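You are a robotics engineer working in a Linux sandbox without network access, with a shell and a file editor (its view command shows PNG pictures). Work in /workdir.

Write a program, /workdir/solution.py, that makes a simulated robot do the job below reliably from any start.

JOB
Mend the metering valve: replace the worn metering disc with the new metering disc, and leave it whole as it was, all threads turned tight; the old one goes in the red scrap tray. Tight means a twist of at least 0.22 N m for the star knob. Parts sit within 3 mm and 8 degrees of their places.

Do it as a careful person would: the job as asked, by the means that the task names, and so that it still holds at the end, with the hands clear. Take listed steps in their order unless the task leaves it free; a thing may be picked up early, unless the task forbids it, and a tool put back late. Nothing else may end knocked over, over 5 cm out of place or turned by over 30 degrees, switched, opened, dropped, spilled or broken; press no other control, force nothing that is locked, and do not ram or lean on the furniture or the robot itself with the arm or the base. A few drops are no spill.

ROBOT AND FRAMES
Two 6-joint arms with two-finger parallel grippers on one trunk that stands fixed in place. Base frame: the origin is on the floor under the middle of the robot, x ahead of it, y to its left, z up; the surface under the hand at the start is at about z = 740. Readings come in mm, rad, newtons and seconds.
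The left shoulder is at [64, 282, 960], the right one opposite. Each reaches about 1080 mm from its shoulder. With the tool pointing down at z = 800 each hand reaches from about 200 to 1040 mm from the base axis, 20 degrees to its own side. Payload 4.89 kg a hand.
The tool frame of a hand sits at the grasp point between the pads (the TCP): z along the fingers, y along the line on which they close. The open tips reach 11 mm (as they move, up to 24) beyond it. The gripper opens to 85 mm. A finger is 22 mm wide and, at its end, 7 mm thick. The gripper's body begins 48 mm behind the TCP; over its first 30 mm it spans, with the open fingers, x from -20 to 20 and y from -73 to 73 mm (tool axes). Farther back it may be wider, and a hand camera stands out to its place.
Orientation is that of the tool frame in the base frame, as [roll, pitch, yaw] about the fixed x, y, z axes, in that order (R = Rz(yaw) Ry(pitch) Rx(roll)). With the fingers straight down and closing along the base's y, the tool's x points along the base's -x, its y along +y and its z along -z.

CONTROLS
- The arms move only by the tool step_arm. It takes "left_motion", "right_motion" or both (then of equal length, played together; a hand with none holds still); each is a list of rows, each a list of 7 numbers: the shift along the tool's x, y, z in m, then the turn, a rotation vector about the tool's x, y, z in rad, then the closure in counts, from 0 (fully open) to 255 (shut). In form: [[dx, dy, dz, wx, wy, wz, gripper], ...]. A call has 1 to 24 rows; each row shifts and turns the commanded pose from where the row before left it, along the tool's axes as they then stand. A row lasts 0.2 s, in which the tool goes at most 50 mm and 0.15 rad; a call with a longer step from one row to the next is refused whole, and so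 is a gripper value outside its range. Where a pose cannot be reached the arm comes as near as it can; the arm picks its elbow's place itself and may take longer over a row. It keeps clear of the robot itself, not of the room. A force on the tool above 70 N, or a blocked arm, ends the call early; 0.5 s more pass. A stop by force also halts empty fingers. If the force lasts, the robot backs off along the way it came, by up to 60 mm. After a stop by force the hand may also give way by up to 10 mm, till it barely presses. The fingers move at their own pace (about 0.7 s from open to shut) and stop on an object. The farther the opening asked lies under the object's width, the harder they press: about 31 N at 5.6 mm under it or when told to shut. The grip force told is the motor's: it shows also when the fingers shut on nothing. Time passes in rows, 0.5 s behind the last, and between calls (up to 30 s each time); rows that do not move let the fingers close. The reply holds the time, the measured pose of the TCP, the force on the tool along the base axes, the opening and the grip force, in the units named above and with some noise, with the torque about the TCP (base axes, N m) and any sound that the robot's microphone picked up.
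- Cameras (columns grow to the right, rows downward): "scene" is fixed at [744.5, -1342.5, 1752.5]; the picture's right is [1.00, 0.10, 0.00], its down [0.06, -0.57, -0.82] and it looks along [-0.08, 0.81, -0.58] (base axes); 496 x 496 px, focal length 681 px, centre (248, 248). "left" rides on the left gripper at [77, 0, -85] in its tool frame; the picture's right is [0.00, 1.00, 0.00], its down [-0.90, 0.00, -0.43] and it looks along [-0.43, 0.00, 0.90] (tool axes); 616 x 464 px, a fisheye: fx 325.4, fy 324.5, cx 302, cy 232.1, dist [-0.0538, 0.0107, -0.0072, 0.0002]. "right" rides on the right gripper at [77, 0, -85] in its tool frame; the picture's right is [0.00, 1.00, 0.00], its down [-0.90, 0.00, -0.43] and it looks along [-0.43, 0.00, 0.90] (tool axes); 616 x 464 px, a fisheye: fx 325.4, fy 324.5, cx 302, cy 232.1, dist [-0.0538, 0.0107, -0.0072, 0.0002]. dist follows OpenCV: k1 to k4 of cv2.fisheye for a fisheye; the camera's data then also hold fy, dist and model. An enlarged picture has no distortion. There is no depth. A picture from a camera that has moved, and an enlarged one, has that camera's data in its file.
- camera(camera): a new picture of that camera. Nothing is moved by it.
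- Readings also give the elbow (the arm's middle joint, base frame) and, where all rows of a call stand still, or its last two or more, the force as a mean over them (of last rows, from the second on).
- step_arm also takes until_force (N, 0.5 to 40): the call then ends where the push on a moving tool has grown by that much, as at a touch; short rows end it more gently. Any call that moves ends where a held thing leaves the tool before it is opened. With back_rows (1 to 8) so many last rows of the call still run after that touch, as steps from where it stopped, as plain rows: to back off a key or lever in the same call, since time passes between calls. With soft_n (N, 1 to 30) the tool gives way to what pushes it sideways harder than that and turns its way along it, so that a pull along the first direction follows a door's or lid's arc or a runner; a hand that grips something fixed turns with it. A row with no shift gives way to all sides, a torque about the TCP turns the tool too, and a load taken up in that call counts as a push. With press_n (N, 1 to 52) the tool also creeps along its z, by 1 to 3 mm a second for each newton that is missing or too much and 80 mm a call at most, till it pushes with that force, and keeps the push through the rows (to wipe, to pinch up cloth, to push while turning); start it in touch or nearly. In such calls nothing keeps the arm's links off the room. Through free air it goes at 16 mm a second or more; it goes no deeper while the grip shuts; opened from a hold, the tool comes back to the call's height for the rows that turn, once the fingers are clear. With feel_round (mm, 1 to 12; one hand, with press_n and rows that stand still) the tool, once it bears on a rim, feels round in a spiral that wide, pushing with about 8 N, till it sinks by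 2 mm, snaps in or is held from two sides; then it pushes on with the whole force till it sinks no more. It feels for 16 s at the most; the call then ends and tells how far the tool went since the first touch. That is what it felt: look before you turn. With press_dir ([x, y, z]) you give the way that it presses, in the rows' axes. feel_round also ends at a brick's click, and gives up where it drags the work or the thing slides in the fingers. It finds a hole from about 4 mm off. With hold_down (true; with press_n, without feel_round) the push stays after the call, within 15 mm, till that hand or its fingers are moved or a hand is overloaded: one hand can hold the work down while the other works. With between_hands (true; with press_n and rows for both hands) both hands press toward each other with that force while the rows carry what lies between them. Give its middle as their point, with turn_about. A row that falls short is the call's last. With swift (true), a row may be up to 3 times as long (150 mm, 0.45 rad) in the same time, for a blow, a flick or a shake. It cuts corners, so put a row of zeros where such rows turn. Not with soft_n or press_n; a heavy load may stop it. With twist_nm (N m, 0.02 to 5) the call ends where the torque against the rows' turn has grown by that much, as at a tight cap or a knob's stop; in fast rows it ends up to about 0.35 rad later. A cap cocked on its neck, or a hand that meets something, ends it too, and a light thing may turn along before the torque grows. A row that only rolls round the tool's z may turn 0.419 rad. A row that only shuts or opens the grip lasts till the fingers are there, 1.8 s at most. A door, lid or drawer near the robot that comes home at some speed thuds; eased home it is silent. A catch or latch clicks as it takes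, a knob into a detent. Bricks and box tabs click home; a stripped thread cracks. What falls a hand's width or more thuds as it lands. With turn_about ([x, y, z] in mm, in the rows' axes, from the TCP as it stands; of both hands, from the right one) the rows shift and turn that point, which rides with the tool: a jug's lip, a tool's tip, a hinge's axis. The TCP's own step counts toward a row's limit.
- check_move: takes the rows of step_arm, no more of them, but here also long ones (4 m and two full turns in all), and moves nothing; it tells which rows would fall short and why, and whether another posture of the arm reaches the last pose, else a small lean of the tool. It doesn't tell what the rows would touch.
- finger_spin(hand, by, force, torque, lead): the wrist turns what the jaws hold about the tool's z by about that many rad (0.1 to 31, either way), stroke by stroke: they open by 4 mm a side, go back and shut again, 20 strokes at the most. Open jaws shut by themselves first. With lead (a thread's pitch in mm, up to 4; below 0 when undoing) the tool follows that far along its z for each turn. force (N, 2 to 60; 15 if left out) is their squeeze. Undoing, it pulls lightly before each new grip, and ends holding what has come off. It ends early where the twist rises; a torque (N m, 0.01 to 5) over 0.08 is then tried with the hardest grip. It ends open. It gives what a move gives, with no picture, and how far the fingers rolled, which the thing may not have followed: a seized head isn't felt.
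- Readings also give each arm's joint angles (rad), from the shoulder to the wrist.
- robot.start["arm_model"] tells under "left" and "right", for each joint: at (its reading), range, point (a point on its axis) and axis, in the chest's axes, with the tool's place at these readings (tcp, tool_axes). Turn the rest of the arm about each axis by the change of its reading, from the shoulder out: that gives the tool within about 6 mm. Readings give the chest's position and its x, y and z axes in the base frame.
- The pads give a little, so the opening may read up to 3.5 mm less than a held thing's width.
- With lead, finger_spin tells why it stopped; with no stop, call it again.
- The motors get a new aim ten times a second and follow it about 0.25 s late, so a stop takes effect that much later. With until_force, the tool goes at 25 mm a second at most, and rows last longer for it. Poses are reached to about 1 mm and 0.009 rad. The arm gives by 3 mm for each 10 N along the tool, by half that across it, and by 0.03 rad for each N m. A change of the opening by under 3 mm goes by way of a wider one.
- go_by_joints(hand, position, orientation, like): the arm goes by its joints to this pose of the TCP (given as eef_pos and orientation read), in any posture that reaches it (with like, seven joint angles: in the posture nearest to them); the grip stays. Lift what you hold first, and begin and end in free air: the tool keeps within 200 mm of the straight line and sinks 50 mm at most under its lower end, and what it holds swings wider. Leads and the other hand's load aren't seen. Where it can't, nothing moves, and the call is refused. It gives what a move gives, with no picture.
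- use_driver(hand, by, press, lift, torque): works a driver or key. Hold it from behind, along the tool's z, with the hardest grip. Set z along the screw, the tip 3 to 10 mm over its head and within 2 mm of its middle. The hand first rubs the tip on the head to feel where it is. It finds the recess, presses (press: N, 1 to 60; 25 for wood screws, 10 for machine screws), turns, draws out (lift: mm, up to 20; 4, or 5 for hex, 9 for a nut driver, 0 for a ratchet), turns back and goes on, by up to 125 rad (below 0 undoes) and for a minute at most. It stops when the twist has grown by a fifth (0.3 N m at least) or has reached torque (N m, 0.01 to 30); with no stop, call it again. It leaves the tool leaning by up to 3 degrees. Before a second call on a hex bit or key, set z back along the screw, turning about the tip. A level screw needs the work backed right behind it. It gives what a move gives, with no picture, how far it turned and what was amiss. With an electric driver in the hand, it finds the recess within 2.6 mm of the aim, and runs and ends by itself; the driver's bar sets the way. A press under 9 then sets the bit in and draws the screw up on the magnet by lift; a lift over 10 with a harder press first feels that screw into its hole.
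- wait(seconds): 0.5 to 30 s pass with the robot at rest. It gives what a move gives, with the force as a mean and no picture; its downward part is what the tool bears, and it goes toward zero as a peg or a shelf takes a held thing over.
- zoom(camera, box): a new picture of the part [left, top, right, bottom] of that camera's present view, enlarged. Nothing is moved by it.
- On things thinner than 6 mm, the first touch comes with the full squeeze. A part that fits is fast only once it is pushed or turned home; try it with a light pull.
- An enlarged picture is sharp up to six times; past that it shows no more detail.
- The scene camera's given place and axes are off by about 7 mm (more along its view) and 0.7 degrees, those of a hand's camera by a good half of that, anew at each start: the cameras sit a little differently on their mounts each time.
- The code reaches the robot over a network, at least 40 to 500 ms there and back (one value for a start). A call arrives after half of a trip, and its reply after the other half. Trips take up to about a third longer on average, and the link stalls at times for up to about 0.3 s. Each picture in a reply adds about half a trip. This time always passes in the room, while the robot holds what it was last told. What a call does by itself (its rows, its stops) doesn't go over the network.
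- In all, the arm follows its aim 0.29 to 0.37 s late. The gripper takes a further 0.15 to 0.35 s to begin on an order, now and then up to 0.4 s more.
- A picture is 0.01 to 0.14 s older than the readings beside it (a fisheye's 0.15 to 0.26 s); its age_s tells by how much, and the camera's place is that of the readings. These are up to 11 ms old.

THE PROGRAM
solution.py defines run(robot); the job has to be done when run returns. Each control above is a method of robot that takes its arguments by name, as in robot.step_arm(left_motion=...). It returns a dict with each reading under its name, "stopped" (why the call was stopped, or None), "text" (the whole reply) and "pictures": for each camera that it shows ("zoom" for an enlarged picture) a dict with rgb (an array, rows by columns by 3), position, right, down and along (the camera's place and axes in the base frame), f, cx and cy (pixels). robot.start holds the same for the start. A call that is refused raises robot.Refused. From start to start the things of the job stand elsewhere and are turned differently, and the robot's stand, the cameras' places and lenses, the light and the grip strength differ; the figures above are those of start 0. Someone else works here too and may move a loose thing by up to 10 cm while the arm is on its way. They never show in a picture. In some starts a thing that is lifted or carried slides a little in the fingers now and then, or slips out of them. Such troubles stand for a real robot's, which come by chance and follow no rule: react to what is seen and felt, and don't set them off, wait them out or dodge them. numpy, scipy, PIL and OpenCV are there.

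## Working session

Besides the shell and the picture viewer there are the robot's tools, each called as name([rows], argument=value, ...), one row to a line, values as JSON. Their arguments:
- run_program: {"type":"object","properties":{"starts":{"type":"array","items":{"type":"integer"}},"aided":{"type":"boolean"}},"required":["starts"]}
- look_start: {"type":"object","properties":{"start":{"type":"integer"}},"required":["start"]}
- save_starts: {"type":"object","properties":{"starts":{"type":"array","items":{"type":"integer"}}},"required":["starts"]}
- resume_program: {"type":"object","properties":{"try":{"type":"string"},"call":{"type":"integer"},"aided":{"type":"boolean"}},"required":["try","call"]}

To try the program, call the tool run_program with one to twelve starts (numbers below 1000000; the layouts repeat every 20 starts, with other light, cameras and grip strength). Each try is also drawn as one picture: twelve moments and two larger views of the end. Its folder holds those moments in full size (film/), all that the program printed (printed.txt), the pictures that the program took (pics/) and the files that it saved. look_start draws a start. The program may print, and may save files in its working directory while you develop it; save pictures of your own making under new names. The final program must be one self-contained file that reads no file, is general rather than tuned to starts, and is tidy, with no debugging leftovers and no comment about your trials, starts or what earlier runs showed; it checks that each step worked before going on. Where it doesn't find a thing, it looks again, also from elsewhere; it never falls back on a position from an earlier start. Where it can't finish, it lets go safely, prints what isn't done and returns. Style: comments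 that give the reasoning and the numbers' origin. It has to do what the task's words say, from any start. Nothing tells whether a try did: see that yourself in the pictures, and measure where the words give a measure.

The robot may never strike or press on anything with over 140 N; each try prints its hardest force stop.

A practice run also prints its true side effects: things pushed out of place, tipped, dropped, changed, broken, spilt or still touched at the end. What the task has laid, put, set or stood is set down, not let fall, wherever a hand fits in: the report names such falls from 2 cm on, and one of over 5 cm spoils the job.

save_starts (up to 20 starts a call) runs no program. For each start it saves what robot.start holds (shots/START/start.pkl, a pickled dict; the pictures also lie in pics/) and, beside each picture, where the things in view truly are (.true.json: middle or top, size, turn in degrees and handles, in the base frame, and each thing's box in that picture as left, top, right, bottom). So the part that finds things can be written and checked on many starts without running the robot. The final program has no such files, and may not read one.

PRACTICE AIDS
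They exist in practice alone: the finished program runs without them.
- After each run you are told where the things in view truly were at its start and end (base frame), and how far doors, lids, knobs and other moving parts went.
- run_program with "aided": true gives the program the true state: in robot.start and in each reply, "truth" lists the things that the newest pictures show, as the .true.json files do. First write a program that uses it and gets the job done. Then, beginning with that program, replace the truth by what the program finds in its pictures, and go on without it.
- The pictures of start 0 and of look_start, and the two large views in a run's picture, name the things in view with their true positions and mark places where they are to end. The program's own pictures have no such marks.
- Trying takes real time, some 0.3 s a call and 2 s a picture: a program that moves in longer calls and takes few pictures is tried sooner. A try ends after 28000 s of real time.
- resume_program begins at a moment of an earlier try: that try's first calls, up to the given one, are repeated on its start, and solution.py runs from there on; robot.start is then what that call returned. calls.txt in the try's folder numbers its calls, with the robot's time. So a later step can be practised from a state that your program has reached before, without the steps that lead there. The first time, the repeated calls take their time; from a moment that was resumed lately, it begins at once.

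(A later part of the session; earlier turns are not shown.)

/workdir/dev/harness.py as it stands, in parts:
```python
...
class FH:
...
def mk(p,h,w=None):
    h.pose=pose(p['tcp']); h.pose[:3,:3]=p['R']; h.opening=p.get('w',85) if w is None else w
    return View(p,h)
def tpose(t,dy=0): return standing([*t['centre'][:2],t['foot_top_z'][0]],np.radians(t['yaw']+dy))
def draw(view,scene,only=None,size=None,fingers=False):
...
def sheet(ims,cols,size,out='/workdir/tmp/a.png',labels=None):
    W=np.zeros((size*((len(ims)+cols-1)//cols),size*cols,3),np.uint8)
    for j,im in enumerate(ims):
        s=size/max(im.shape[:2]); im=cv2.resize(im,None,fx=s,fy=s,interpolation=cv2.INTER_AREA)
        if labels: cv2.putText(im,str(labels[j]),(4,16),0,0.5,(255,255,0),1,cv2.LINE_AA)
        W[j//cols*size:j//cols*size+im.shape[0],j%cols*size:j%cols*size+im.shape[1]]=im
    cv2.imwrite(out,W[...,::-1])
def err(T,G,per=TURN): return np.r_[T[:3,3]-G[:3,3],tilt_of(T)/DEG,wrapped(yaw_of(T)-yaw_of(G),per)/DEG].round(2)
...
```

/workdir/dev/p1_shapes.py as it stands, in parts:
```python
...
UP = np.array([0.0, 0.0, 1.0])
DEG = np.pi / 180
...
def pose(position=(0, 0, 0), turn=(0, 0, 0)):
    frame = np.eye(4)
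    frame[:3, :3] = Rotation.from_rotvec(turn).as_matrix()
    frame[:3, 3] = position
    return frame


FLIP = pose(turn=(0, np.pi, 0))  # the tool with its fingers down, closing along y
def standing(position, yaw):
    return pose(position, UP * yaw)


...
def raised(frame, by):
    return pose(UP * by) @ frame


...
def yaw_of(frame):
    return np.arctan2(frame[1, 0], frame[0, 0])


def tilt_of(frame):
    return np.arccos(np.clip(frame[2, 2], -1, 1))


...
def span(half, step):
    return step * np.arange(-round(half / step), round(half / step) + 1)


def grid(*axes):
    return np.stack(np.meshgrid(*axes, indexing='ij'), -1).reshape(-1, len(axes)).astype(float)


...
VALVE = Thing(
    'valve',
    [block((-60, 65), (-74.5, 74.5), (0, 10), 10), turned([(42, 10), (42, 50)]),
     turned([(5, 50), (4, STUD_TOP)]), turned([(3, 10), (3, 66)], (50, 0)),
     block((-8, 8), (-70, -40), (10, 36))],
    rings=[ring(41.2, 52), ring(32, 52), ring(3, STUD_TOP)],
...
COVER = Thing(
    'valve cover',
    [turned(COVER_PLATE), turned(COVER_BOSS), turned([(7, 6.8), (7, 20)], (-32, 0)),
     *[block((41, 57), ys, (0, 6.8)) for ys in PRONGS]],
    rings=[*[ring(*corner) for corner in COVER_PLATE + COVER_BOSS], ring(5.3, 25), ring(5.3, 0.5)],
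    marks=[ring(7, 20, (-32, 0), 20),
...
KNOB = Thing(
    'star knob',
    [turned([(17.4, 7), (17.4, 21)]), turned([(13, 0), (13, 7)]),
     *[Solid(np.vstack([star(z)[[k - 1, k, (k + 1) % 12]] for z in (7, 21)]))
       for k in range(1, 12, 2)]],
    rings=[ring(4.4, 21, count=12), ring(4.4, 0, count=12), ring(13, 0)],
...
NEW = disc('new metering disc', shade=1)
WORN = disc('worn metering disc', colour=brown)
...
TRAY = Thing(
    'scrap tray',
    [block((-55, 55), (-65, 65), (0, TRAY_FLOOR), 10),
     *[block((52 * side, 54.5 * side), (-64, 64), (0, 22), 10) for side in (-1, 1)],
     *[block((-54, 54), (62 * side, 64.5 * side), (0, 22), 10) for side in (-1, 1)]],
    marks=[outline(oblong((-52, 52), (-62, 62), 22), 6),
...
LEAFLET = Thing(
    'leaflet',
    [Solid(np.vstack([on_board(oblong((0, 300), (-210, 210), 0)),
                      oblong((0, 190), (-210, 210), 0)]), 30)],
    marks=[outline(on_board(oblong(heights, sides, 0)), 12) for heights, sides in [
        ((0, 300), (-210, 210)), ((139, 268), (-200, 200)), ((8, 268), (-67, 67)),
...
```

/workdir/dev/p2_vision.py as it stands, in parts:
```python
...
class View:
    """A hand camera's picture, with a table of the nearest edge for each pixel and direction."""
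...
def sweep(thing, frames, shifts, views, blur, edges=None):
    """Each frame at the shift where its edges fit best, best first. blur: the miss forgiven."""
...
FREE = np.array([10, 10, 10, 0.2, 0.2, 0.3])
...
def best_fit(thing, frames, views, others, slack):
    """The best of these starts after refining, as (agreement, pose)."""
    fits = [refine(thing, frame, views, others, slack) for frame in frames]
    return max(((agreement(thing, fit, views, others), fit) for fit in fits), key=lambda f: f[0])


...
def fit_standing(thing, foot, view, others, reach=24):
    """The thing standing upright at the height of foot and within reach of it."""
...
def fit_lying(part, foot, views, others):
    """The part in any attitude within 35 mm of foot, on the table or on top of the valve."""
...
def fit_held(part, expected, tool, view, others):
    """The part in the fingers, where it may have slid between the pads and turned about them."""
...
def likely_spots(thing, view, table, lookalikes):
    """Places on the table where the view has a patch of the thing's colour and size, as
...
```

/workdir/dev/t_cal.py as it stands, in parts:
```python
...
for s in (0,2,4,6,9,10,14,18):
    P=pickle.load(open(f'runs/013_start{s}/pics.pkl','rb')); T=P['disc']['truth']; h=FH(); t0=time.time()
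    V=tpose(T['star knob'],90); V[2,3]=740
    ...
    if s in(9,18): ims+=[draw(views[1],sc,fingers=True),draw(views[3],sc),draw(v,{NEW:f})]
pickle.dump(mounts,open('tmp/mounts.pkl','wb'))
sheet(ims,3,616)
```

View /workdir/tmp/a.png

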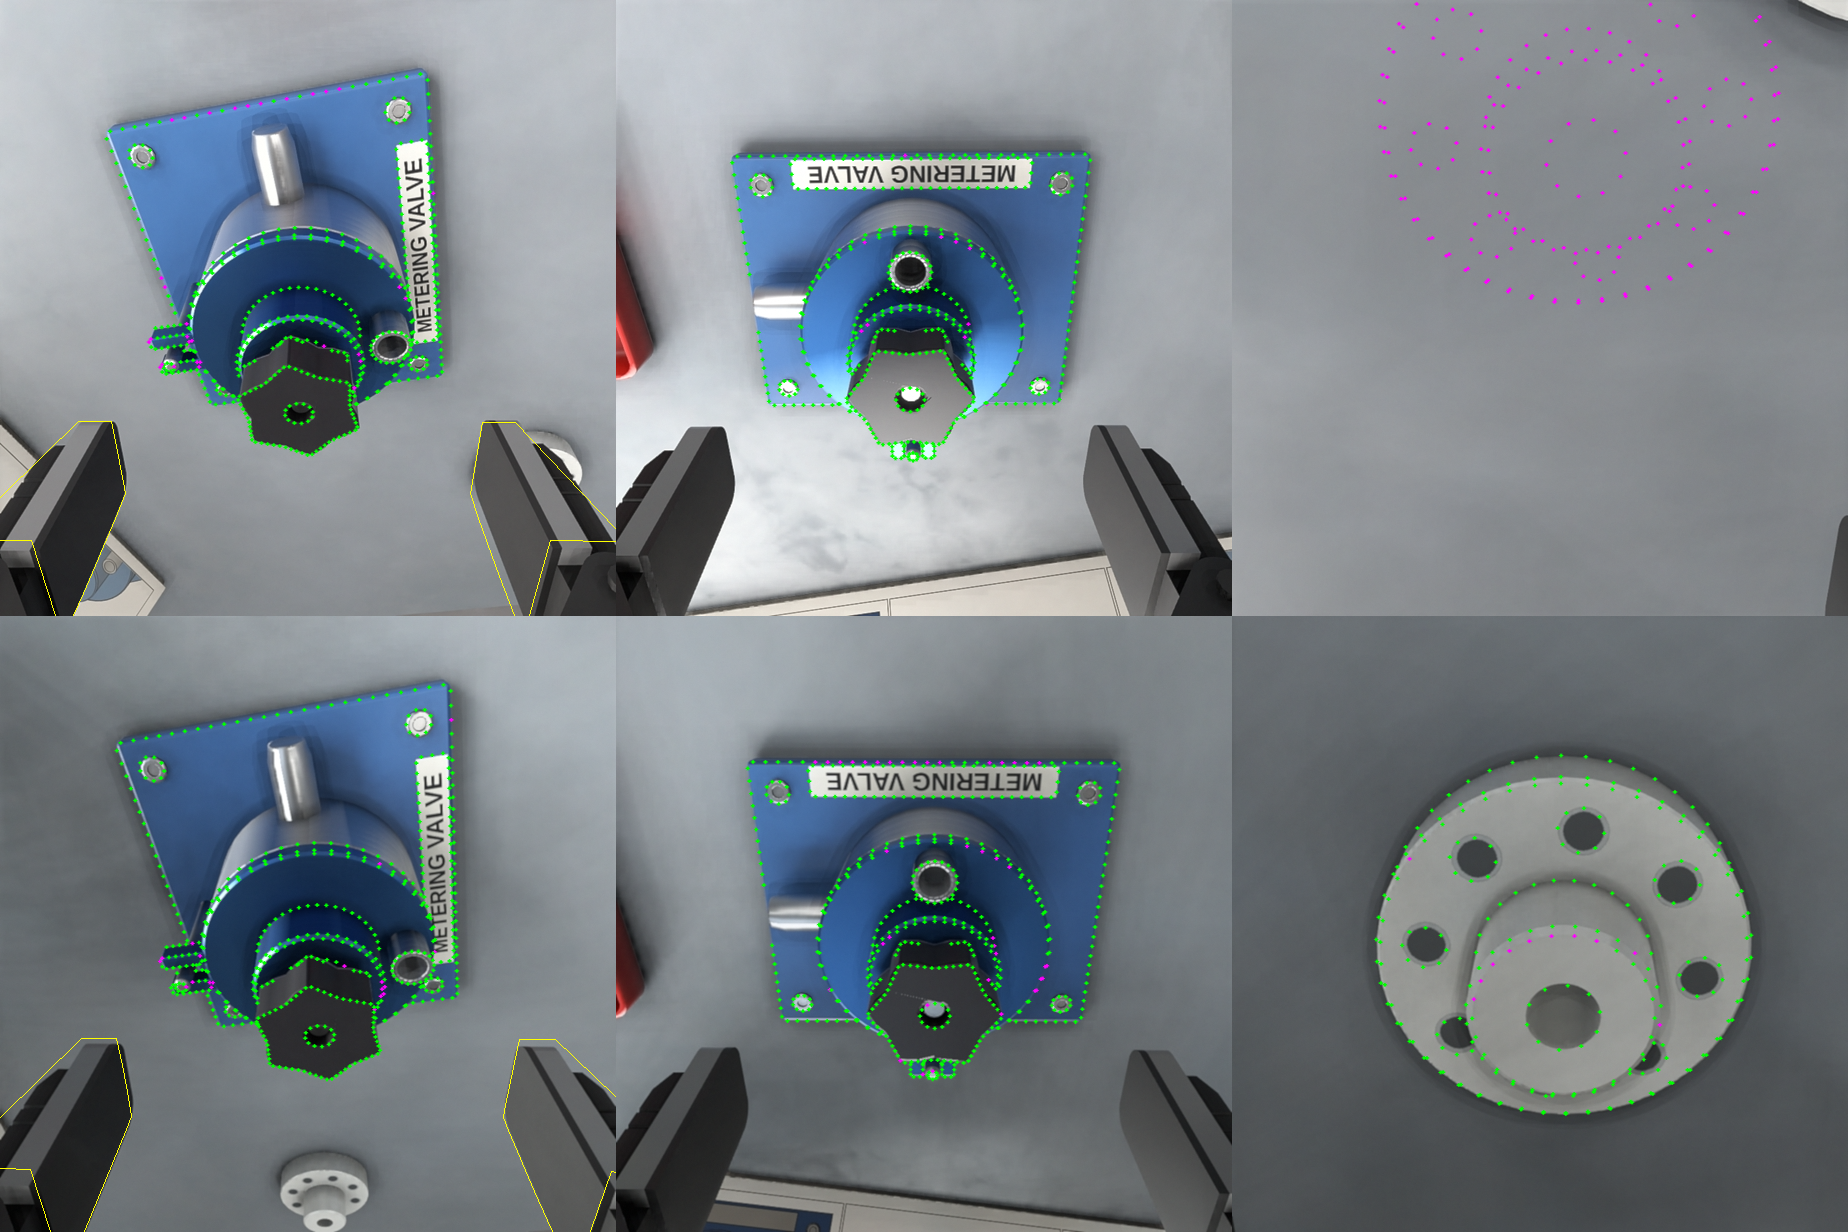

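```bash
cd /workdir && cat > dev/t_start.py <<'EOF'
from harness import *
import json
ims=[];lab=[]
for s in range(20):
    S=pickle.load(open(f'shots/{s}/start.pkl','rb'))
    if s==0: print(S.keys(), S['pictures']['left'].keys())
    out=[]
    for side in ('left','right'):
        h=FH(); h.pose=pose(S[side+'_eef_pos']); h.pose[:3,:3]=Rotation.from_euler('xyz',S[side+'_orientation']).as_matrix(); h.opening=85
        t0=time.time(); v=View(S['pictures'][side],h)
        sp=sorted(likely_spots(VALVE,v,740,{}),key=lambda x:-x[0])
        res=[]
        for f,p in sp[:3]:
            a,fr=fit_standing(VALVE,p,v,{},reach=48)
            res.append((round(float(f),2),p[:2].round(),round(float(a),2),fr[:2,3].round(),round(yaw_of(fr)/DEG)))
        out.append((side[0],res,round(time.time()-t0,1)))
        if s in (0,1,2,3,4,5): ims.append(draw(v,{VALVE:fr} if sp else {})); lab.append(f'{s}{side}')
    print(s,*out,sep='\n   ')
sheet(ims,4,480,labels=lab)
EOF
python dev/t_start.py 2>&1 | sed 's/array//g'
```

```text
dict_keys(['stopped', 'text', 't', 'left_eef_pos', 'left_orientation', 'left_ft_force', 'left_wrist_torque', 'left_grip_width', 'left_gripper_force', 'left_joint angles', 'left_elbow', 'right_eef_pos', 'right_orientation', 'right_ft_force', 'right_wrist_torque', 'right_grip_width', 'right_gripper_force', 'right_joint angles', 'right_elbow', 'chest position', 'chest axes', 'pictures', 'arm_model']) dict_keys(['position', 'right', 'down', 'along', 'f', 'cx', 'cy', 'fy', 'dist', 'model', 'age_s', 'rgb'])
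0
   ('l', [(0.6, ([596.,  17.]), 0.67, ([595.,   6.]), 45)], 1.8)
   ('r', [(0.65, ([923., 133.]), 0.39, ([941., 183.]), -35), (0.5, ([607.,   9.]), 0.73, ([599.,   6.]), 45)], 3.3)
1
   ('l', [(0.67, ([607.,  20.]), 0.68, ([605.,   9.]), 45), (0.25, ([875.,   4.]), 0.39, ([921.,  11.]), 58)], 3.5)
   ('r', [(0.53, ([601.,   9.]), 0.73, ([601.,   6.]), 45), (0.26, ([777., 177.]), 0.27, ([749., 150.]), 48)], 3.2)
2
   ('l', [(0.55, ([598.,  20.]), 0.62, ([601.,   5.]), 45)], 1.7)
   ('r', [(0.51, ([601.,   9.]), 0.74, ([602.,   3.]), 45), (0.46, ([925.,   9.]), 0.39, ([913.,  -0.]), 111)], 2.9)
3
   ('l', [(0.57, ([495.,  43.]), 0.71, ([484.,  31.]), 0), (0.51, ([ 775., -265.]), 0.32, ([ 822., -275.]), 43)], 3.0)
   ('r', [(0.58, ([490.,  23.]), 0.71, ([478.,  31.]), 0), (0.55, ([ 750., -133.]), 0.45, ([ 734., -141.]), 6), (0.33, ([1042.,  -93.]), 0.15, ([1002., -104.]), -13)], 4.8)
4
   ('l', [(0.59, ([491.,  44.]), 0.58, ([480.,  31.]), 0), (0.47, ([ 743., -260.]), 0.25, ([ 794., -264.]), 36)], 3.2)
   ('r', [(0.6, ([ 759., -141.]), 0.39, ([ 746., -141.]), 2), (0.52, ([487.,  15.]), 0.54, ([477.,  27.]), 1), (0.4, ([1071., -105.]), 0.15, ([1051.,  -54.]), 101)], 4.6)
5
   ('l', [(0.58, ([496.,  37.]), 0.71, ([485.,  22.]), 0), (0.34, ([ 752., -171.]), 0.35, ([ 749., -143.]), 16)], 3.5)
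   ('r', [(0.55, ([497.,   9.]), 0.61, ([488.,  16.]), 0), (0.54, ([741., -83.]), 0.43, ([ 774., -121.]), 105)], 3.7)
6
   ('l', [(0.56, ([488.,  44.]), 0.71, ([481.,  29.]), 0), (0.52, ([ 760., -120.]), 0.38, ([748., -86.]), -1)], 3.3)
   ('r', [(0.51, ([489.,  36.]), 0.71, ([479.,  26.]), 0), (0.44, ([737., -36.]), 0.42, ([735., -87.]), -2)], 3.5)
7
   ('l', [(0.6, ([442., -17.]), 0.7, ([433., -26.]), 0), (0.25, ([ 646., -313.]), 0.35, ([ 668., -322.]), -172)], 3.1)
   ('r', [(0.48, ([450., -34.]), 0.68, ([439., -24.]), -1), (0.47, ([ 674., -246.]), 0.45, ([ 660., -256.]), 6)], 3.3)
8
   ('l', [(0.62, ([597.,  95.]), 0.59, ([596.,  82.]), 46)], 2.0)
   ('r', [(0.57, ([602.,  89.]), 0.68, ([598.,  86.]), 45), (0.32, ([818., 289.]), 0.26, ([779., 241.]), 48)], 3.1)
9
   ('l', [(0.61, ([604.,  92.]), 0.63, ([602.,  78.]), 45), (0.38, ([876., 192.]), 0.33, ([843., 219.]), 55)], 3.3)
   ('r', [(0.43, ([596.,  83.]), 0.68, ([609.,  71.]), 46), (0.32, ([816., 299.]), 0.28, ([790., 340.]), -66)], 3.2)
10
   ('l', [(0.63, ([495.,  37.]), 0.66, ([482.,  30.]), 0)], 2.3)
   ('r', [(0.57, ([487.,  27.]), 0.67, ([475.,  31.]), -1), (0.38, ([ 635., -225.]), 0.4, ([ 644., -238.]), -3)], 3.2)
11
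   ('l', [(0.62, ([607.,  91.]), 0.68, ([605.,  79.]), 45)], 1.8)
   ('r', [(0.66, ([848., 216.]), 0.38, ([815., 165.]), 39), (0.52, ([608.,  68.]), 0.64, ([603.,  68.]), 45)], 2.8)
12
   ('l', [(0.62, ([641., 131.]), 0.59, ([638., 118.]), 46)], 1.5)
   ('r', [(0.64, ([796., 258.]), 0.47, ([825., 309.]), -35), (0.49, ([636., 118.]), 0.74, ([634., 103.]), 45)], 2.6)
13
   ('l', [(0.61, ([598.,  83.]), 0.64, ([598.,  77.]), 44), (0.26, ([810.,  79.]), 0.16, ([835., 123.]), -132)], 3.1)
   ('r', [(0.63, ([835., 183.]), 0.45, ([863., 228.]), -39), (0.51, ([611.,  75.]), 0.69, ([609.,  75.]), 45)], 2.6)
14
   ('l', [(0.62, ([440.,  -9.]), 0.7, ([428., -20.]), 0), (0.41, ([ 576., -301.]), 0.34, ([ 577., -279.]), 175)], 2.6)
   ('r', [(0.52, ([462., -28.]), 0.6, ([436., -26.]), 0)], 1.6)
15
   ('l', [(0.66, ([439., -11.]), 0.61, ([427., -18.]), 0), (0.33, ([ 575., -199.]), 0.21, ([ 610., -216.]), 12)], 3.3)
   ('r', [(0.32, ([495., -11.]), 0.3, ([536., -58.]), -178)], 1.4)
16
   ('l', [(0.46, ([466., -31.]), 0.67, ([435., -21.]), 1), (0.39, ([ 718., -167.]), 0.32, ([ 718., -132.]), 5)], 2.9)
   ('r', [(0.57, ([440., -29.]), 0.7, ([429., -20.]), 0), (0.53, ([720., -73.]), 0.41, ([ 708., -111.]), 5)], 3.2)
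17
   ('l', [(0.54, ([451., -19.]), 0.55, ([435., -20.]), 179), (0.38, ([ 627., -219.]), 0.33, ([ 661., -246.]), 22)], 3.1)
   ('r', [(0.53, ([441., -37.]), 0.74, ([428., -25.]), 0), (0.45, ([ 633., -149.]), 0.38, ([ 628., -167.]), -3)], 3.1)
18
   ('l', [(0.61, ([443., -11.]), 0.58, ([431., -22.]), 0), (0.48, ([ 679., -203.]), 0.37, ([ 682., -160.]), -9)], 3.2)
   ('r', [(0.54, ([ 693., -126.]), 0.42, ([ 709., -168.]), 81), (0.52, ([445., -30.]), 0.71, ([435., -16.]), 0), (0.31, ([ 985., -118.]), 0.11, ([ 933., -121.]), -115)], 4.7)
19
   ('l', [(0.6, ([594.,  25.]), 0.69, ([597.,  11.]), 45)], 1.7)
   ('r', [(0.53, ([602.,  12.]), 0.71, ([599.,   8.]), 45), (0.43, ([822., 108.]), 0.54, ([856.,  96.]), -43)], 2.7)
```

```bash
cd /workdir && ls shots/0 shots/0/pics && python - <<'EOF'
import json,glob,numpy as np
for s in range(20):
    T={}
    for f in glob.glob(f'shots/{s}/pics/*.true.json'):
        d=json.load(open(f)); d=d['things'] if isinstance(d,dict) and 'things' in d else d
        for t in d: T[t['name']]=t
    if s==0:
        for k,v in T.items(): print(k,{a:b for a,b in v.items() if a!='name'})
    k=T['star knob']; V=np.array(k['centre'][:2]); u=np.radians(k['yaw']+90); R=np.array([[np.cos(u),np.sin(u)],[-np.sin(u),np.cos(u)]])
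    o=[]
    for n,t in T.items():
        if any(x in n for x in('leaf','sheet','tray','new','feeder')): o.append(f"{n[:8]} {(R@(np.array(t['centre'][:2])-V)).round()} {t['yaw']-np.degrees(u):.0f}")
    print(s,V.round(),round(np.degrees(u)),' | '.join(sorted(o)))
EOF
```

```text
shots/0:
pics
start.pkl

shots/0/pics:
000_left.json
000_left.png
000_left.true.json
000_right.json
000_right.png
000_right.true.json
000_scene.json
000_scene.png
000_scene.true.json
new metering disc {'centre': [628.0, 136.0, 756.0], 'size': [60.0, 60.0, 32.0], 'yaw': -163.0, 'tilt': 0, 'foot_top_z': [740.0, 772.0], 'box': [151, 155, 197, 204]}
valve cover {'centre': [606.0, 12.0, 804.0], 'size': [84.0, 99.0, 25.0], 'yaw': -45.0, 'tilt': 0, 'foot_top_z': [792.0, 817.0], 'box': [49, 140, 112, 213]}
star knob {'centre': [601.0, 7.0, 827.0], 'size': [40.0, 40.0, 21.0], 'yaw': -45.0, 'tilt': 0, 'foot_top_z': [817.0, 838.0], 'box': [46, 167, 76, 203]}
scrap {'top': [727.0, -131.0, 744.0], 'size': [104.0, 124.0], 'yaw': -64.0}
valve leaflet {'centre': [835.0, 194.0, 873.0], 'size': [420.0, 193.0, 265.0], 'yaw': -51.0, 'tilt': 0, 'foot_top_z': [740.0, 1005.0], 'box': [117, 181, 427, 446]}
red scrap tray {'centre': [727.0, -131.0, 751.0], 'size': [110.0, 130.0, 22.0], 'yaw': -64.0, 'tilt': 0, 'foot_top_z': [740.0, 762.0], 'box': [23, 196, 91, 289]}
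address label {'centre': [983.0, -304.0, 815.0], 'size': [50.0, 75.0, 0.0], 'yaw': -45.0, 'tilt': 0, 'foot_top_z': [815.0, 816.0], 'box': [21, 338, 47, 367]}
door lever {'centre': [573.0, 731.0, 1021.0], 'handles': [[496.0, 697.0, 1022.0]], 'moves': 'turns', 'axis': [-0.71, -0.71, 0.0], 'pivot': [587.0, 689.0, 1020.0], 'now': -0.0, 'shut_open': [0.0, 40.0]}
0 [601.   7.] 45 new mete [110.  72.] -208 | red scra [  -8. -187.] -109 | valve le [298. -33.] -96
1 [601.   7.] 45 new mete [ 40. 148.] 121 | red scra [  45. -188.] -115 | valve le [252.  -3.] -91
2 [601.   7.] 45 new mete [  8. 186.] -45 | red scra [  -7. -187.] -106 | valve le [252. -54.] -98
3 [480.  30.] 0 label fe [  96. -490.] -90 | new mete [ 81. 135.] 145 | red scra [  25. -204.] -95 | valve le [278. -35.] -84
4 [480.  30.] 0 label fe [  96. -490.] -90 | new mete [-53. 136.] 132 | red scra [ -56. -194.] -96 | valve le [291. -46.] -87
5 [480.  30.] 0 label fe [  96. -490.] -90 | new mete [-106.  176.] -107 | red scra [ -66. -207.] -57 | valve le [257.   7.] -75
6 [480.  30.] 0 label fe [  96. -490.] -90 | new mete [138. 108.] 52 | red scra [ -72. -147.] -108 | valve le [301.  23.] -91
7 [430. -20.] 0 label fe [  96. -490.] -90 | new mete [101. 201.] -135 | red scra [  22. -173.] -67 | valve le [249. -92.] -82
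8 [601.  78.] 45 new mete [-158.   78.] -17 | red scra [-105. -165.] -56 | valve le [277. -17.] -87
9 [601.  78.] 45 new mete [-107.  164.] 94 | red scra [ -21. -189.] -86 | valve le [287.  66.] -79
10 [480.  30.] 0 label fe [  96. -490.] -90 | new mete [133. 152.] 111 | red scra [ -80. -202.] -94 | valve le [ 214. -130.] -93
11 [601.  78.] 45 new mete [110. 133.] 85 | red scra [  50. -159.] -61 | valve le [276.  36.] -96
12 [636. 113.] 45 new mete [-122.   79.] -75 | valve le [199. 107.] -87
13 [601.  78.] 45 new mete [-42. 172.] -177 | red scra [   9. -202.] -118 | valve le [236.  21.] -97
14 [430. -20.] 0 label fe [  96. -490.] -90 | new mete [-35. 206.] -56 | red scra [ -82. -190.] -123 | valve le [201. -40.] -92
15 [430. -20.] 0 label fe [  96. -490.] -90 | new mete [ 14. 230.] 41 | red scra [ -36. -183.] -66 | valve le [194.  15.] -88
16 [430. -20.] 0 label fe [  96. -490.] -90 | new mete [-120.  200.] -62 | red scra [ -61. -201.] -93 | valve le [307.  50.] -85
17 [430. -20.] 0 new mete [ 38. 182.] 13 | red scra [  31. -172.] -75 | valve le [239.   0.] -89
18 [430. -20.] 0 label fe [  96. -490.] -90 | new mete [ 34. 236.] 21 | red scra [  -6. -201.] -86 | valve le [299.   0.] -100
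19 [601.   7.] 45 new mete [  8. 256.] -162 | red scra [  24. -177.] -97 | valve le [244.  -5.] -93
```

```bash
cd /workdir && cat > dev/t_leaf.py <<'EOF'
from harness import *
M=pickle.load(open('tmp/mounts.pkl','rb')); ims=[]
def fit_leaflet(valve,view,others):
    frames=[valve@standing((180,0,0),a) for a in span(36*DEG,3*DEG)]
    shifts=grid(span(170,10),span(240,10),[0])@valve[:3,:3].T
    frames=sweep(LEAFLET,frames,shifts,[view],9)
    frames=[f@pose(turn=UP*a) for f in frames[:4] for a in span(2*DEG,DEG)]
    frames=sweep(LEAFLET,frames,grid(span(9,3),span(9,3),[0]),[view],3)
    return best_fit(LEAFLET,frames[:3],[view],others,FREE*[1,1,.3,.05,.2,1])
for s in (0,2,4,6,9,10,14,18):
    P=pickle.load(open(f'runs/013_start{s}/pics.pkl','rb')); T=P['tray']['truth']; h=FH(); t0=time.time()
    valve=M[s][1]; sc={VALVE:valve,COVER:raised(valve,52),KNOB:raised(valve,77)}
    v=mk(P['front'],h)
    a,f=fit_leaflet(valve,v,sc); L=tpose(T['valve leaflet'],90)@pose((-96,0,0))
    out=[s,'leaf',round(a,2),err(f,L),round(time.time()-t0,1)]; sc[LEAFLET]=f
    h.mount=M[s][0]
    for th,key in ((TRAY,'red scrap tray'),(NEW,'new metering disc')):
        sp=sorted(likely_spots(th,v,valve[2,3],sc),key=lambda x:-x[0]); G=tpose(P['front']['truth'][key])
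        out+=[th.name[:5],[(round(float(q),2),(p-G[:3,3])[:2].round().tolist()) for q,p in sp]]
        if sp:
            a,f=fit_standing(th,sp[0][1],v,sc); out+=[round(a,2),err(f,G,th.period)]; sc[th]=f
    a,f=fit_standing(TRAY,tpose(T['red scrap tray'])[:3,3]+[10,10,0],mk(P['trayz'],h),{}); out+=['trayz',round(a,2),err(f,tpose(T['red scrap tray']),np.pi)]
    print(*out,round(time.time()-t0,1)); h.pose=pose(P['front']['tcp']); ims.append(draw(v,sc))
sheet(ims,3,616)
EOF
python dev/t_leaf.py
```

```text
0 leaf 0.82 [ 4.67 -1.2  -1.27  2.66  0.96] 1.2 scrap [(0.69, [-4.0, -1.0])] 0.74 [-3.17 -1.88  0.26  0.    0.52] new m [(0.92, [463.0, -472.0]), (0.88, [-421.0, 68.0]), (0.83, [-417.0, 180.0]), (0.8, [43.0, -196.0]), (0.63, [3.0, -0.0]), (0.39, [207.0, -96.0]), (0.37, [151.0, -28.0])] 0.22 [ 462.68 -466.39    0.26    0.    -15.12] trayz 0.83 [-1.21 -2.35  0.02  0.04  0.39] 2.7
2 leaf 0.9 [ 6.28 -1.59 -1.92  2.34  0.09] 1.1 scrap [(0.71, [2.0, 2.0])] 0.79 [-1.76 -1.02 -0.3   0.01 -0.16] new m [(0.91, [615.0, -480.0]), (0.83, [-261.0, 180.0]), (0.77, [207.0, -196.0]), (0.74, [3.0, -4.0]), (0.58, [339.0, -240.0]), (0.52, [-321.0, 56.0]), (0.4, [351.0, -172.0]), (0.36, [235.0, -16.0]), (0.33, [495.0, -304.0]), (0.29, [591.0, -340.0])] 0.21 [ 615.28 -474.34   -0.3     0.      7.62] trayz 0.86 [ 0.24 -1.29  0.04  0.01  0.03] 2.5
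4 leaf 0.78 [-2.41  2.37  0.63  1.54 -0.11] 1.1 scrap [(0.72, [4.0, -5.0])] 0.64 [-0.17 -1.84  0.45  0.03  0.09] new m [(0.85, [29.0, -235.0]), (0.74, [-75.0, 353.0]), (0.72, [5.0, -3.0]), (0.63, [53.0, -35.0]), (0.43, [361.0, -699.0]), (0.42, [405.0, -491.0]), (0.25, [165.0, -699.0])] 0.1 [  35.96 -208.74    0.48    0.      3.22] trayz 0.83 [-0.44 -1.35  0.03  0.03 -0.03] 2.5
6 leaf 0.67 [-1.46 -2.92 -0.42  1.33  0.22] 1.1 scrap [(0.7, [-3.0, 1.0])] 0.71 [ 1.12  0.7  -0.25  0.02  0.64] new m [(0.95, [119.0, -410.0]), (0.78, [247.0, -542.0]), (0.75, [-225.0, -154.0]), (0.75, [-273.0, 394.0]), (0.75, [-1.0, -2.0]), (0.69, [-149.0, -6.0]), (0.68, [-125.0, -210.0]), (0.67, [27.0, -234.0]), (0.66, [-117.0, -258.0]), (0.64, [-285.0, 198.0]), (0.55, [-41.0, -666.0]), (0.5, [167.0, -666.0]), (0.48, [243.0, -666.0]), (0.45, [43.0, -146.0]), (0.28, [79.0, -626.0])] 0.0 [ 127.12 -389.76   -0.22    0.    -21.44] trayz 0.92 [ 0.5  -0.37 -0.16  0.05 -0.19] 2.5
9 leaf 0.78 [15.    5.51 -1.59  2.44  0.67] 1.1 scrap [(0.73, [1.0, -0.0])] 0.65 [ 0.02 -1.61 -1.33  0.01  0.71] new m [(0.92, [684.0, -380.0]), (0.83, [-196.0, 280.0]), (0.82, [248.0, -120.0]), (0.74, [4.0, -4.0]), (0.56, [-216.0, 108.0]), (0.45, [568.0, 64.0]), (0.42, [-276.0, 164.0]), (0.4, [252.0, 164.0]), (0.37, [136.0, 244.0]), (0.36, [188.0, 480.0]), (0.31, [-184.0, 28.0])] 0.21 [ 687.88 -372.29   -1.35    0.01  -20.32] trayz 0.82 [-1.04 -2.28 -0.17  0.03  0.68] 2.5
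10 leaf 0.75 [ 8.33 -2.21 -1.18  3.38  0.37] 1.1 scrap [(0.73, [-0.0, -0.0])] 0.72 [-2.62  1.91 -0.22  0.01 -0.54] new m [(0.97, [71.0, -598.0]), (0.74, [-261.0, 338.0]), (0.71, [3.0, -2.0]), (0.44, [-29.0, -714.0]), (0.39, [155.0, -714.0]), (0.39, [207.0, -714.0]), (0.35, [-49.0, -118.0]), (0.27, [-353.0, 166.0])] 0.08 [  51.79 -580.39   -0.22    0.     17.19] trayz 0.84 [-1.2   0.36  0.09  0.04  0.06] 2.5
14 leaf 0.83 [ 4.14 -3.49 -2.36  0.27  0.47] 1.1 scrap [(0.72, [-1.0, -1.0])] 0.79 [ 1.97 -0.64  0.27  0.01 -0.11] new m [(0.9, [20.0, -321.0]), (0.68, [-116.0, 291.0]), (0.66, [0.0, -1.0]), (0.5, [428.0, -765.0]), (0.46, [364.0, -765.0]), (0.35, [264.0, -725.0]), (0.33, [140.0, -169.0]), (0.32, [84.0, -765.0]), (0.31, [140.0, -269.0])] 0.11 [   3.39 -340.23    0.28    0.      4.78] trayz 0.74 [0.61 0.02 0.04 0.02 0.02] 2.6
18 leaf 0.74 [12.32  2.34 -1.02  0.72 -0.02] 1.1 scrap [(0.71, [-1.0, 3.0])] 0.75 [-2.01  2.87 -0.84  0.01  1.2 ] new m [(0.93, [187.0, -718.0]), (0.89, [-49.0, -338.0]), (0.89, [19.0, -346.0]), (0.76, [-1.0, -2.0]), (0.7, [451.0, -690.0]), (0.7, [-165.0, 258.0]), (0.61, [231.0, -798.0]), (0.54, [347.0, -798.0]), (0.53, [55.0, -798.0]), (0.52, [171.0, -234.0]), (0.5, [183.0, -166.0]), (0.42, [219.0, -466.0]), (0.36, [207.0, -34.0])] 0.11 [ 201.12 -747.95   -0.85    0.     18.54] trayz 0.83 [-2.13  0.01 -0.2   0.03 -0.59] 2.5
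```

View /workdir/tmp/a.png

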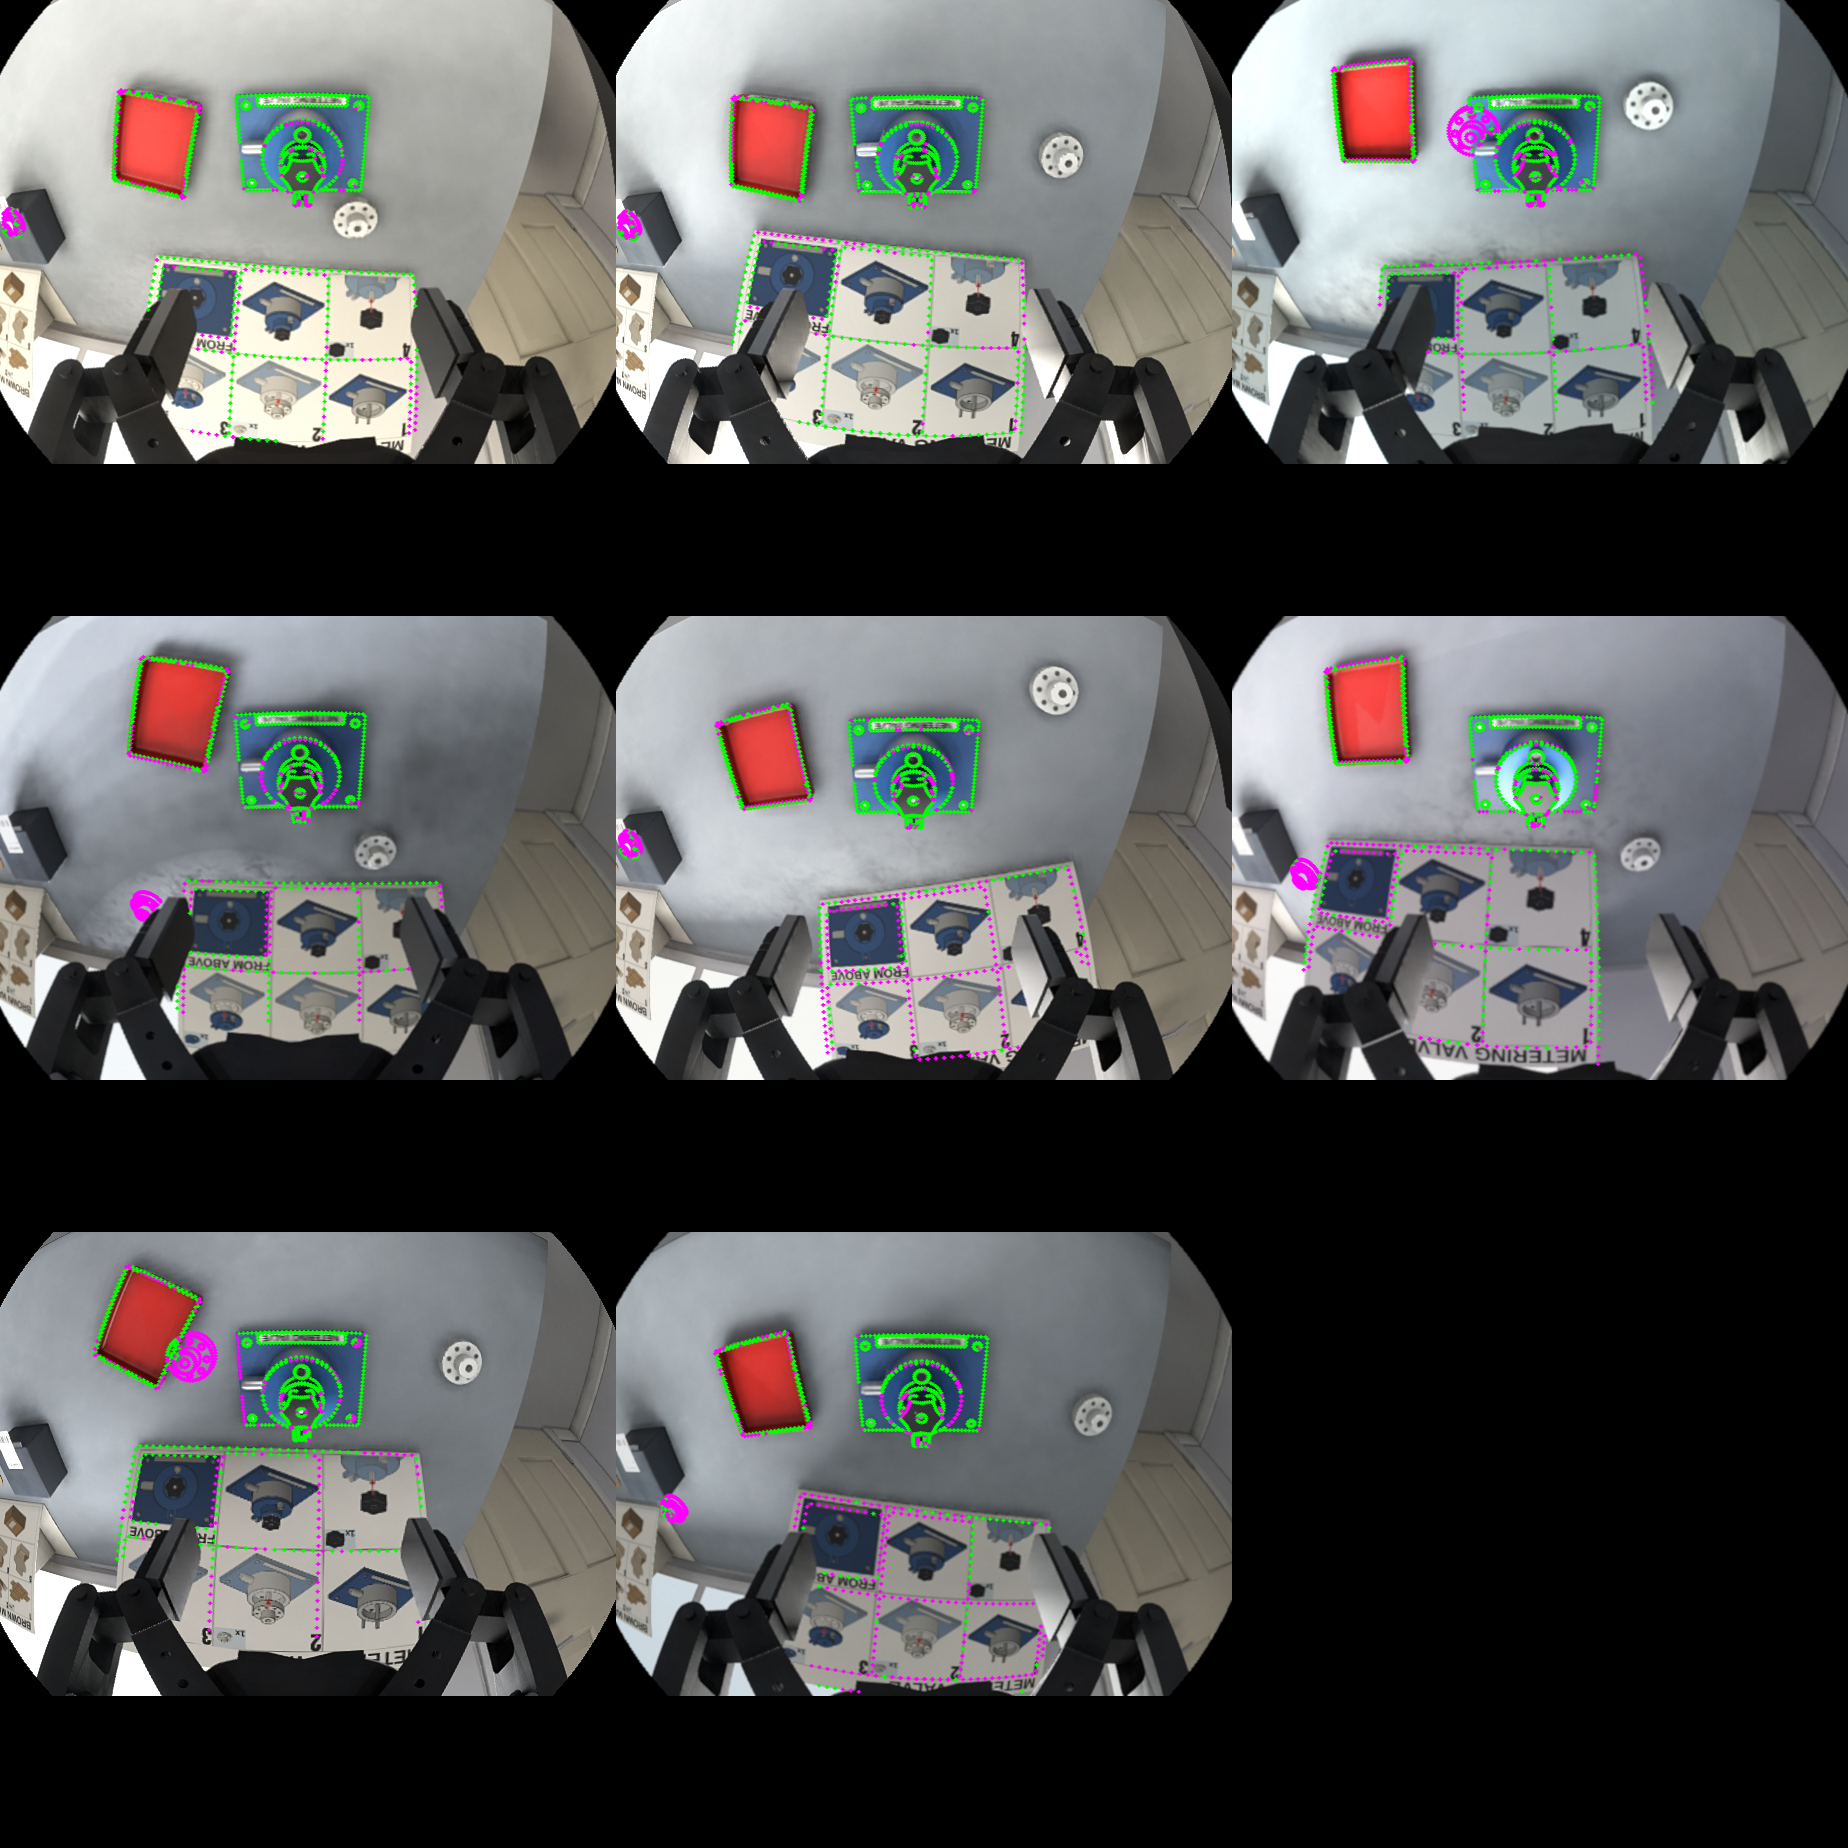

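```bash
cd /workdir && python - <<'EOF'
import pickle
for r in ('003','006','007'):
    P=pickle.load(open(f'runs/{r}_start3/pics.pkl','rb')); print(r,[(k,p['tcp'].round().tolist()) for k,p in P.items() if k.endswith('z')])
EOF
cat > dev/t_held.py <<'EOF'
from harness import *
P={}
for r in ('006','007'): P.update(pickle.load(open(f'runs/{r}_start3/pics.pkl','rb')))
h=FH(); h.mount=pose([-1.5,-1.9,-5],np.array([-0.04,0.11,0.25])*DEG); ims=[];lab=[]
valve=standing((480,30,740),0)
for k,part,w,gz in [('knob_held',KNOB,37,12),('cover_held',COVER,44,18),('worn_held',WORN,27,25),('new_held',NEW,27,25),('new_in',NEW,27,25),('cover_in',COVER,44,18),('knob_on',KNOB,37,12)]:
    if k+'z' not in P: print('no',k); continue
    v=mk(P[k+'z'],h,w); t0=time.time()
    exp=standing(h.pose[:3,3]-UP*gz,0 if part is COVER else yaw_of(h.pose@FLIP))
    a,f=fit_held(part,exp,h.pose,v,{VALVE:valve})
    print(k,round(a,2),err(f,exp,part.period),round(time.time()-t0,1)); ims.append(draw(v,{part:f},fingers=True)); lab.append(k)
sheet(ims,4,460,labels=lab)
EOF
python dev/t_held.py
```

```text
003 []
006 [('knob_heldz', [480.0, 32.0, 884.0]), ('knob_tablez', [334.0, 160.0, 829.0]), ('cover0z', [471.0, 29.0, 906.0]), ('cover1z', [477.0, -15.0, 895.0]), ('cover_heldz', [480.0, 30.0, 895.0]), ('cover_tablez', [325.0, 20.0, 846.0]), ('worn0z', [471.0, 30.0, 896.0]), ('worn1z', [477.0, -15.0, 885.0]), ('worn2z', [512.0, 30.0, 890.0]), ('worn_heldz', [480.0, 30.0, 892.0])]
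007 [('trayz', [499.0, -131.0, 932.0]), ('empty0z', [471.0, 30.0, 895.0]), ('empty1z', [477.0, -15.0, 884.0]), ('empty2z', [479.0, 39.0, 896.0]), ('empty3z', [512.0, 31.0, 890.0]), ('new_heldz', [560.0, 166.0, 901.0]), ('new_inz', [480.0, 30.0, 817.0]), ('new0z', [471.0, 30.0, 896.0]), ('cover_inz', [480.0, 30.0, 826.0]), ('cov0z', [471.0, 30.0, 896.0]), ('knob_heldz', [331.0, 160.0, 900.0]), ('knob_onz', [480.0, 29.0, 851.0])]
knob_held 0.99 [  1.62  -1.05 -14.73   1.44  -5.  ] 0.3
cover_held 0.95 [ -0.34  -0.8  -14.58   0.19  -0.32] 0.6
worn_held 0.95 [ -0.54  -0.3  -15.52   0.37   0.28] 0.3
new_held 0.95 [  0.05  -0.69 -15.23   0.45   1.87] 0.3
new_in 0.94 [ -1.58  -1.07 -13.26   0.15   0.76] 0.3
cover_in 0.96 [ -0.25  -0.57 -15.14   0.12   0.83] 0.6
knob_on 0.99 [ -0.2   -0.85 -13.72   0.29  -3.91] 0.3
```

View /workdir/tmp/a.png

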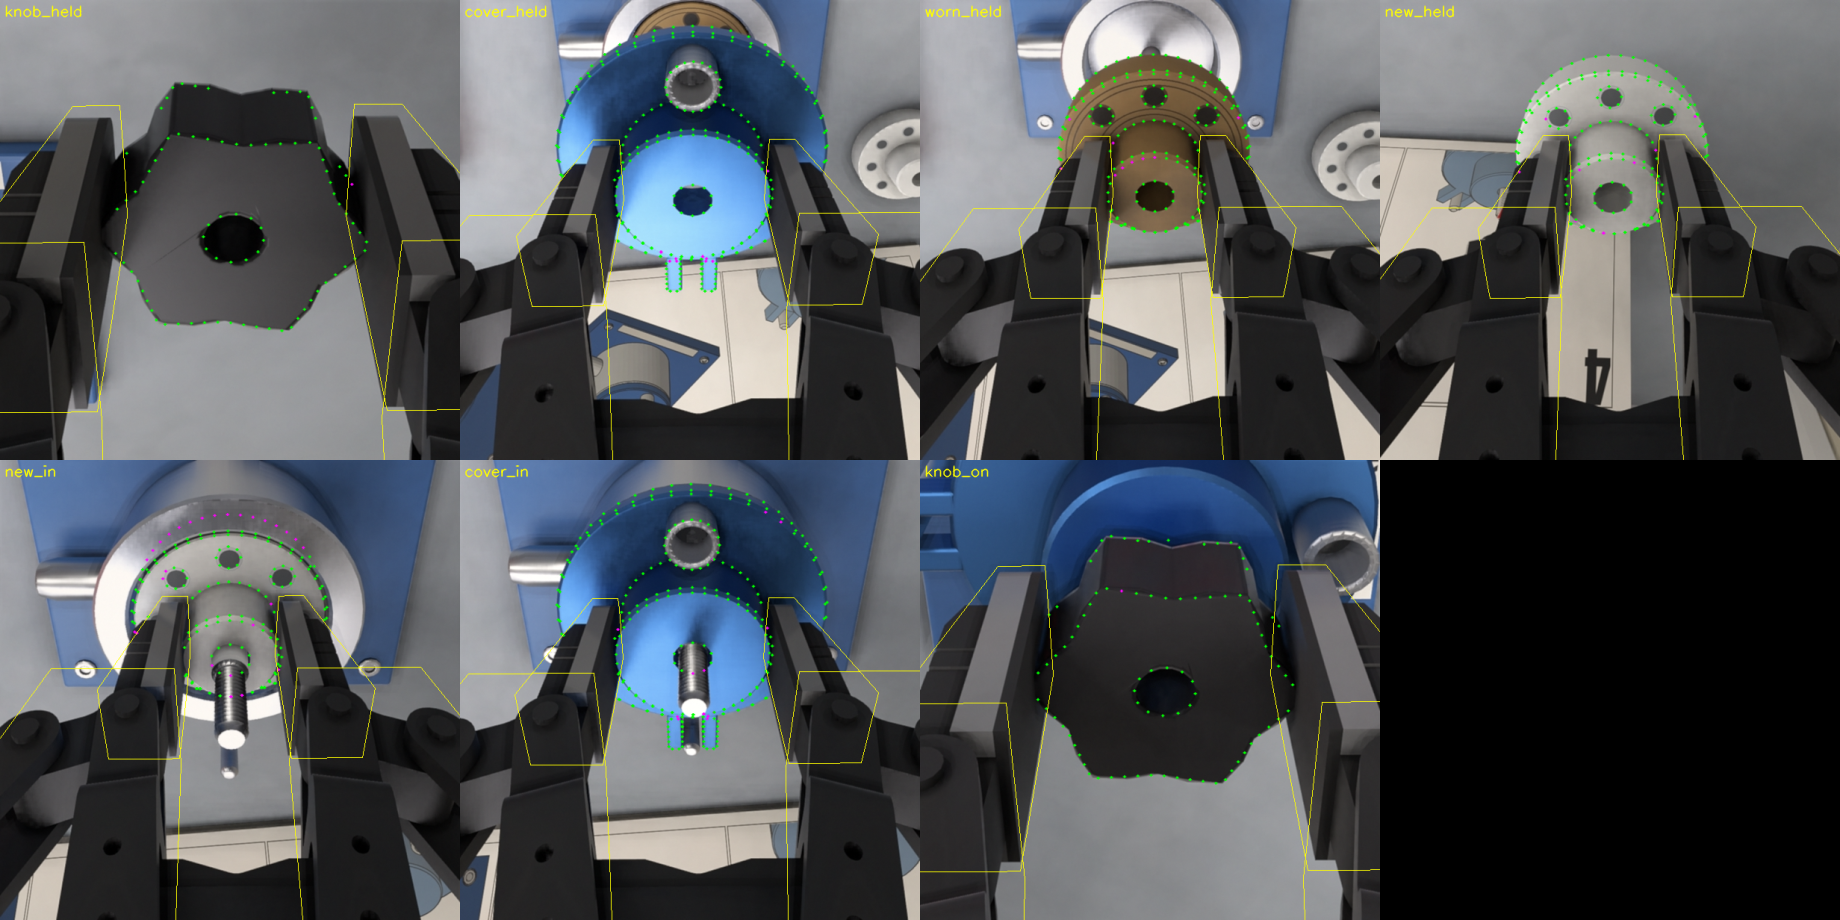

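```bash
cd /workdir && cat > dev/t_lying.py <<'EOF'
from harness import *
P={}
for r in ('006','007'): P.update(pickle.load(open(f'runs/{r}_start3/pics.pkl','rb')))
h=FH(); h.mount=pose([-1.5,-1.9,-5],np.array([-0.04,0.11,0.25])*DEG); ims=[];lab=[]
valve=standing((480,30,740),0)
for ks,part,foot in [(['trayz'],WORN,(505,-174,740)),(['knob_tablez'],KNOB,(335,165,740)),(['cover_tablez'],COVER,(330,25,740)),(['worn0z','worn1z'],WORN,(490,35,740)),(['cover0z','cover1z'],COVER,(490,35,740))]:
    vs=[mk(P[k],h,70) for k in ks]; t0=time.time()
    a,f=fit_lying(part,np.array(foot,float),vs,{VALVE:valve})
    print(ks,round(a,2),f[:3,3].round(1),round(tilt_of(f)/DEG),round(yaw_of(f)/DEG),round(time.time()-t0,1)); ims.append(draw(vs[0],{part:f})); lab.append(ks[0])
sheet(ims,5,380,'tmp/b.png',labels=lab)
EOF
python dev/t_lying.py
```

```text
['trayz'] 0.98 [ 502.1 -204.1  776.3] 133 -115 1.8
['knob_tablez'] 1.0 [329.9 158.9 741.8] 2 -4 1.6
['cover_tablez'] 0.98 [329.7  20.6 740.5] 0 0 6.8
['worn0z', 'worn1z'] 0.97 [480.2  29.7 776. ] 1 0 3.9
['cover0z', 'cover1z'] 0.91 [480.   29.6 798.5] 180 0 12.3
```

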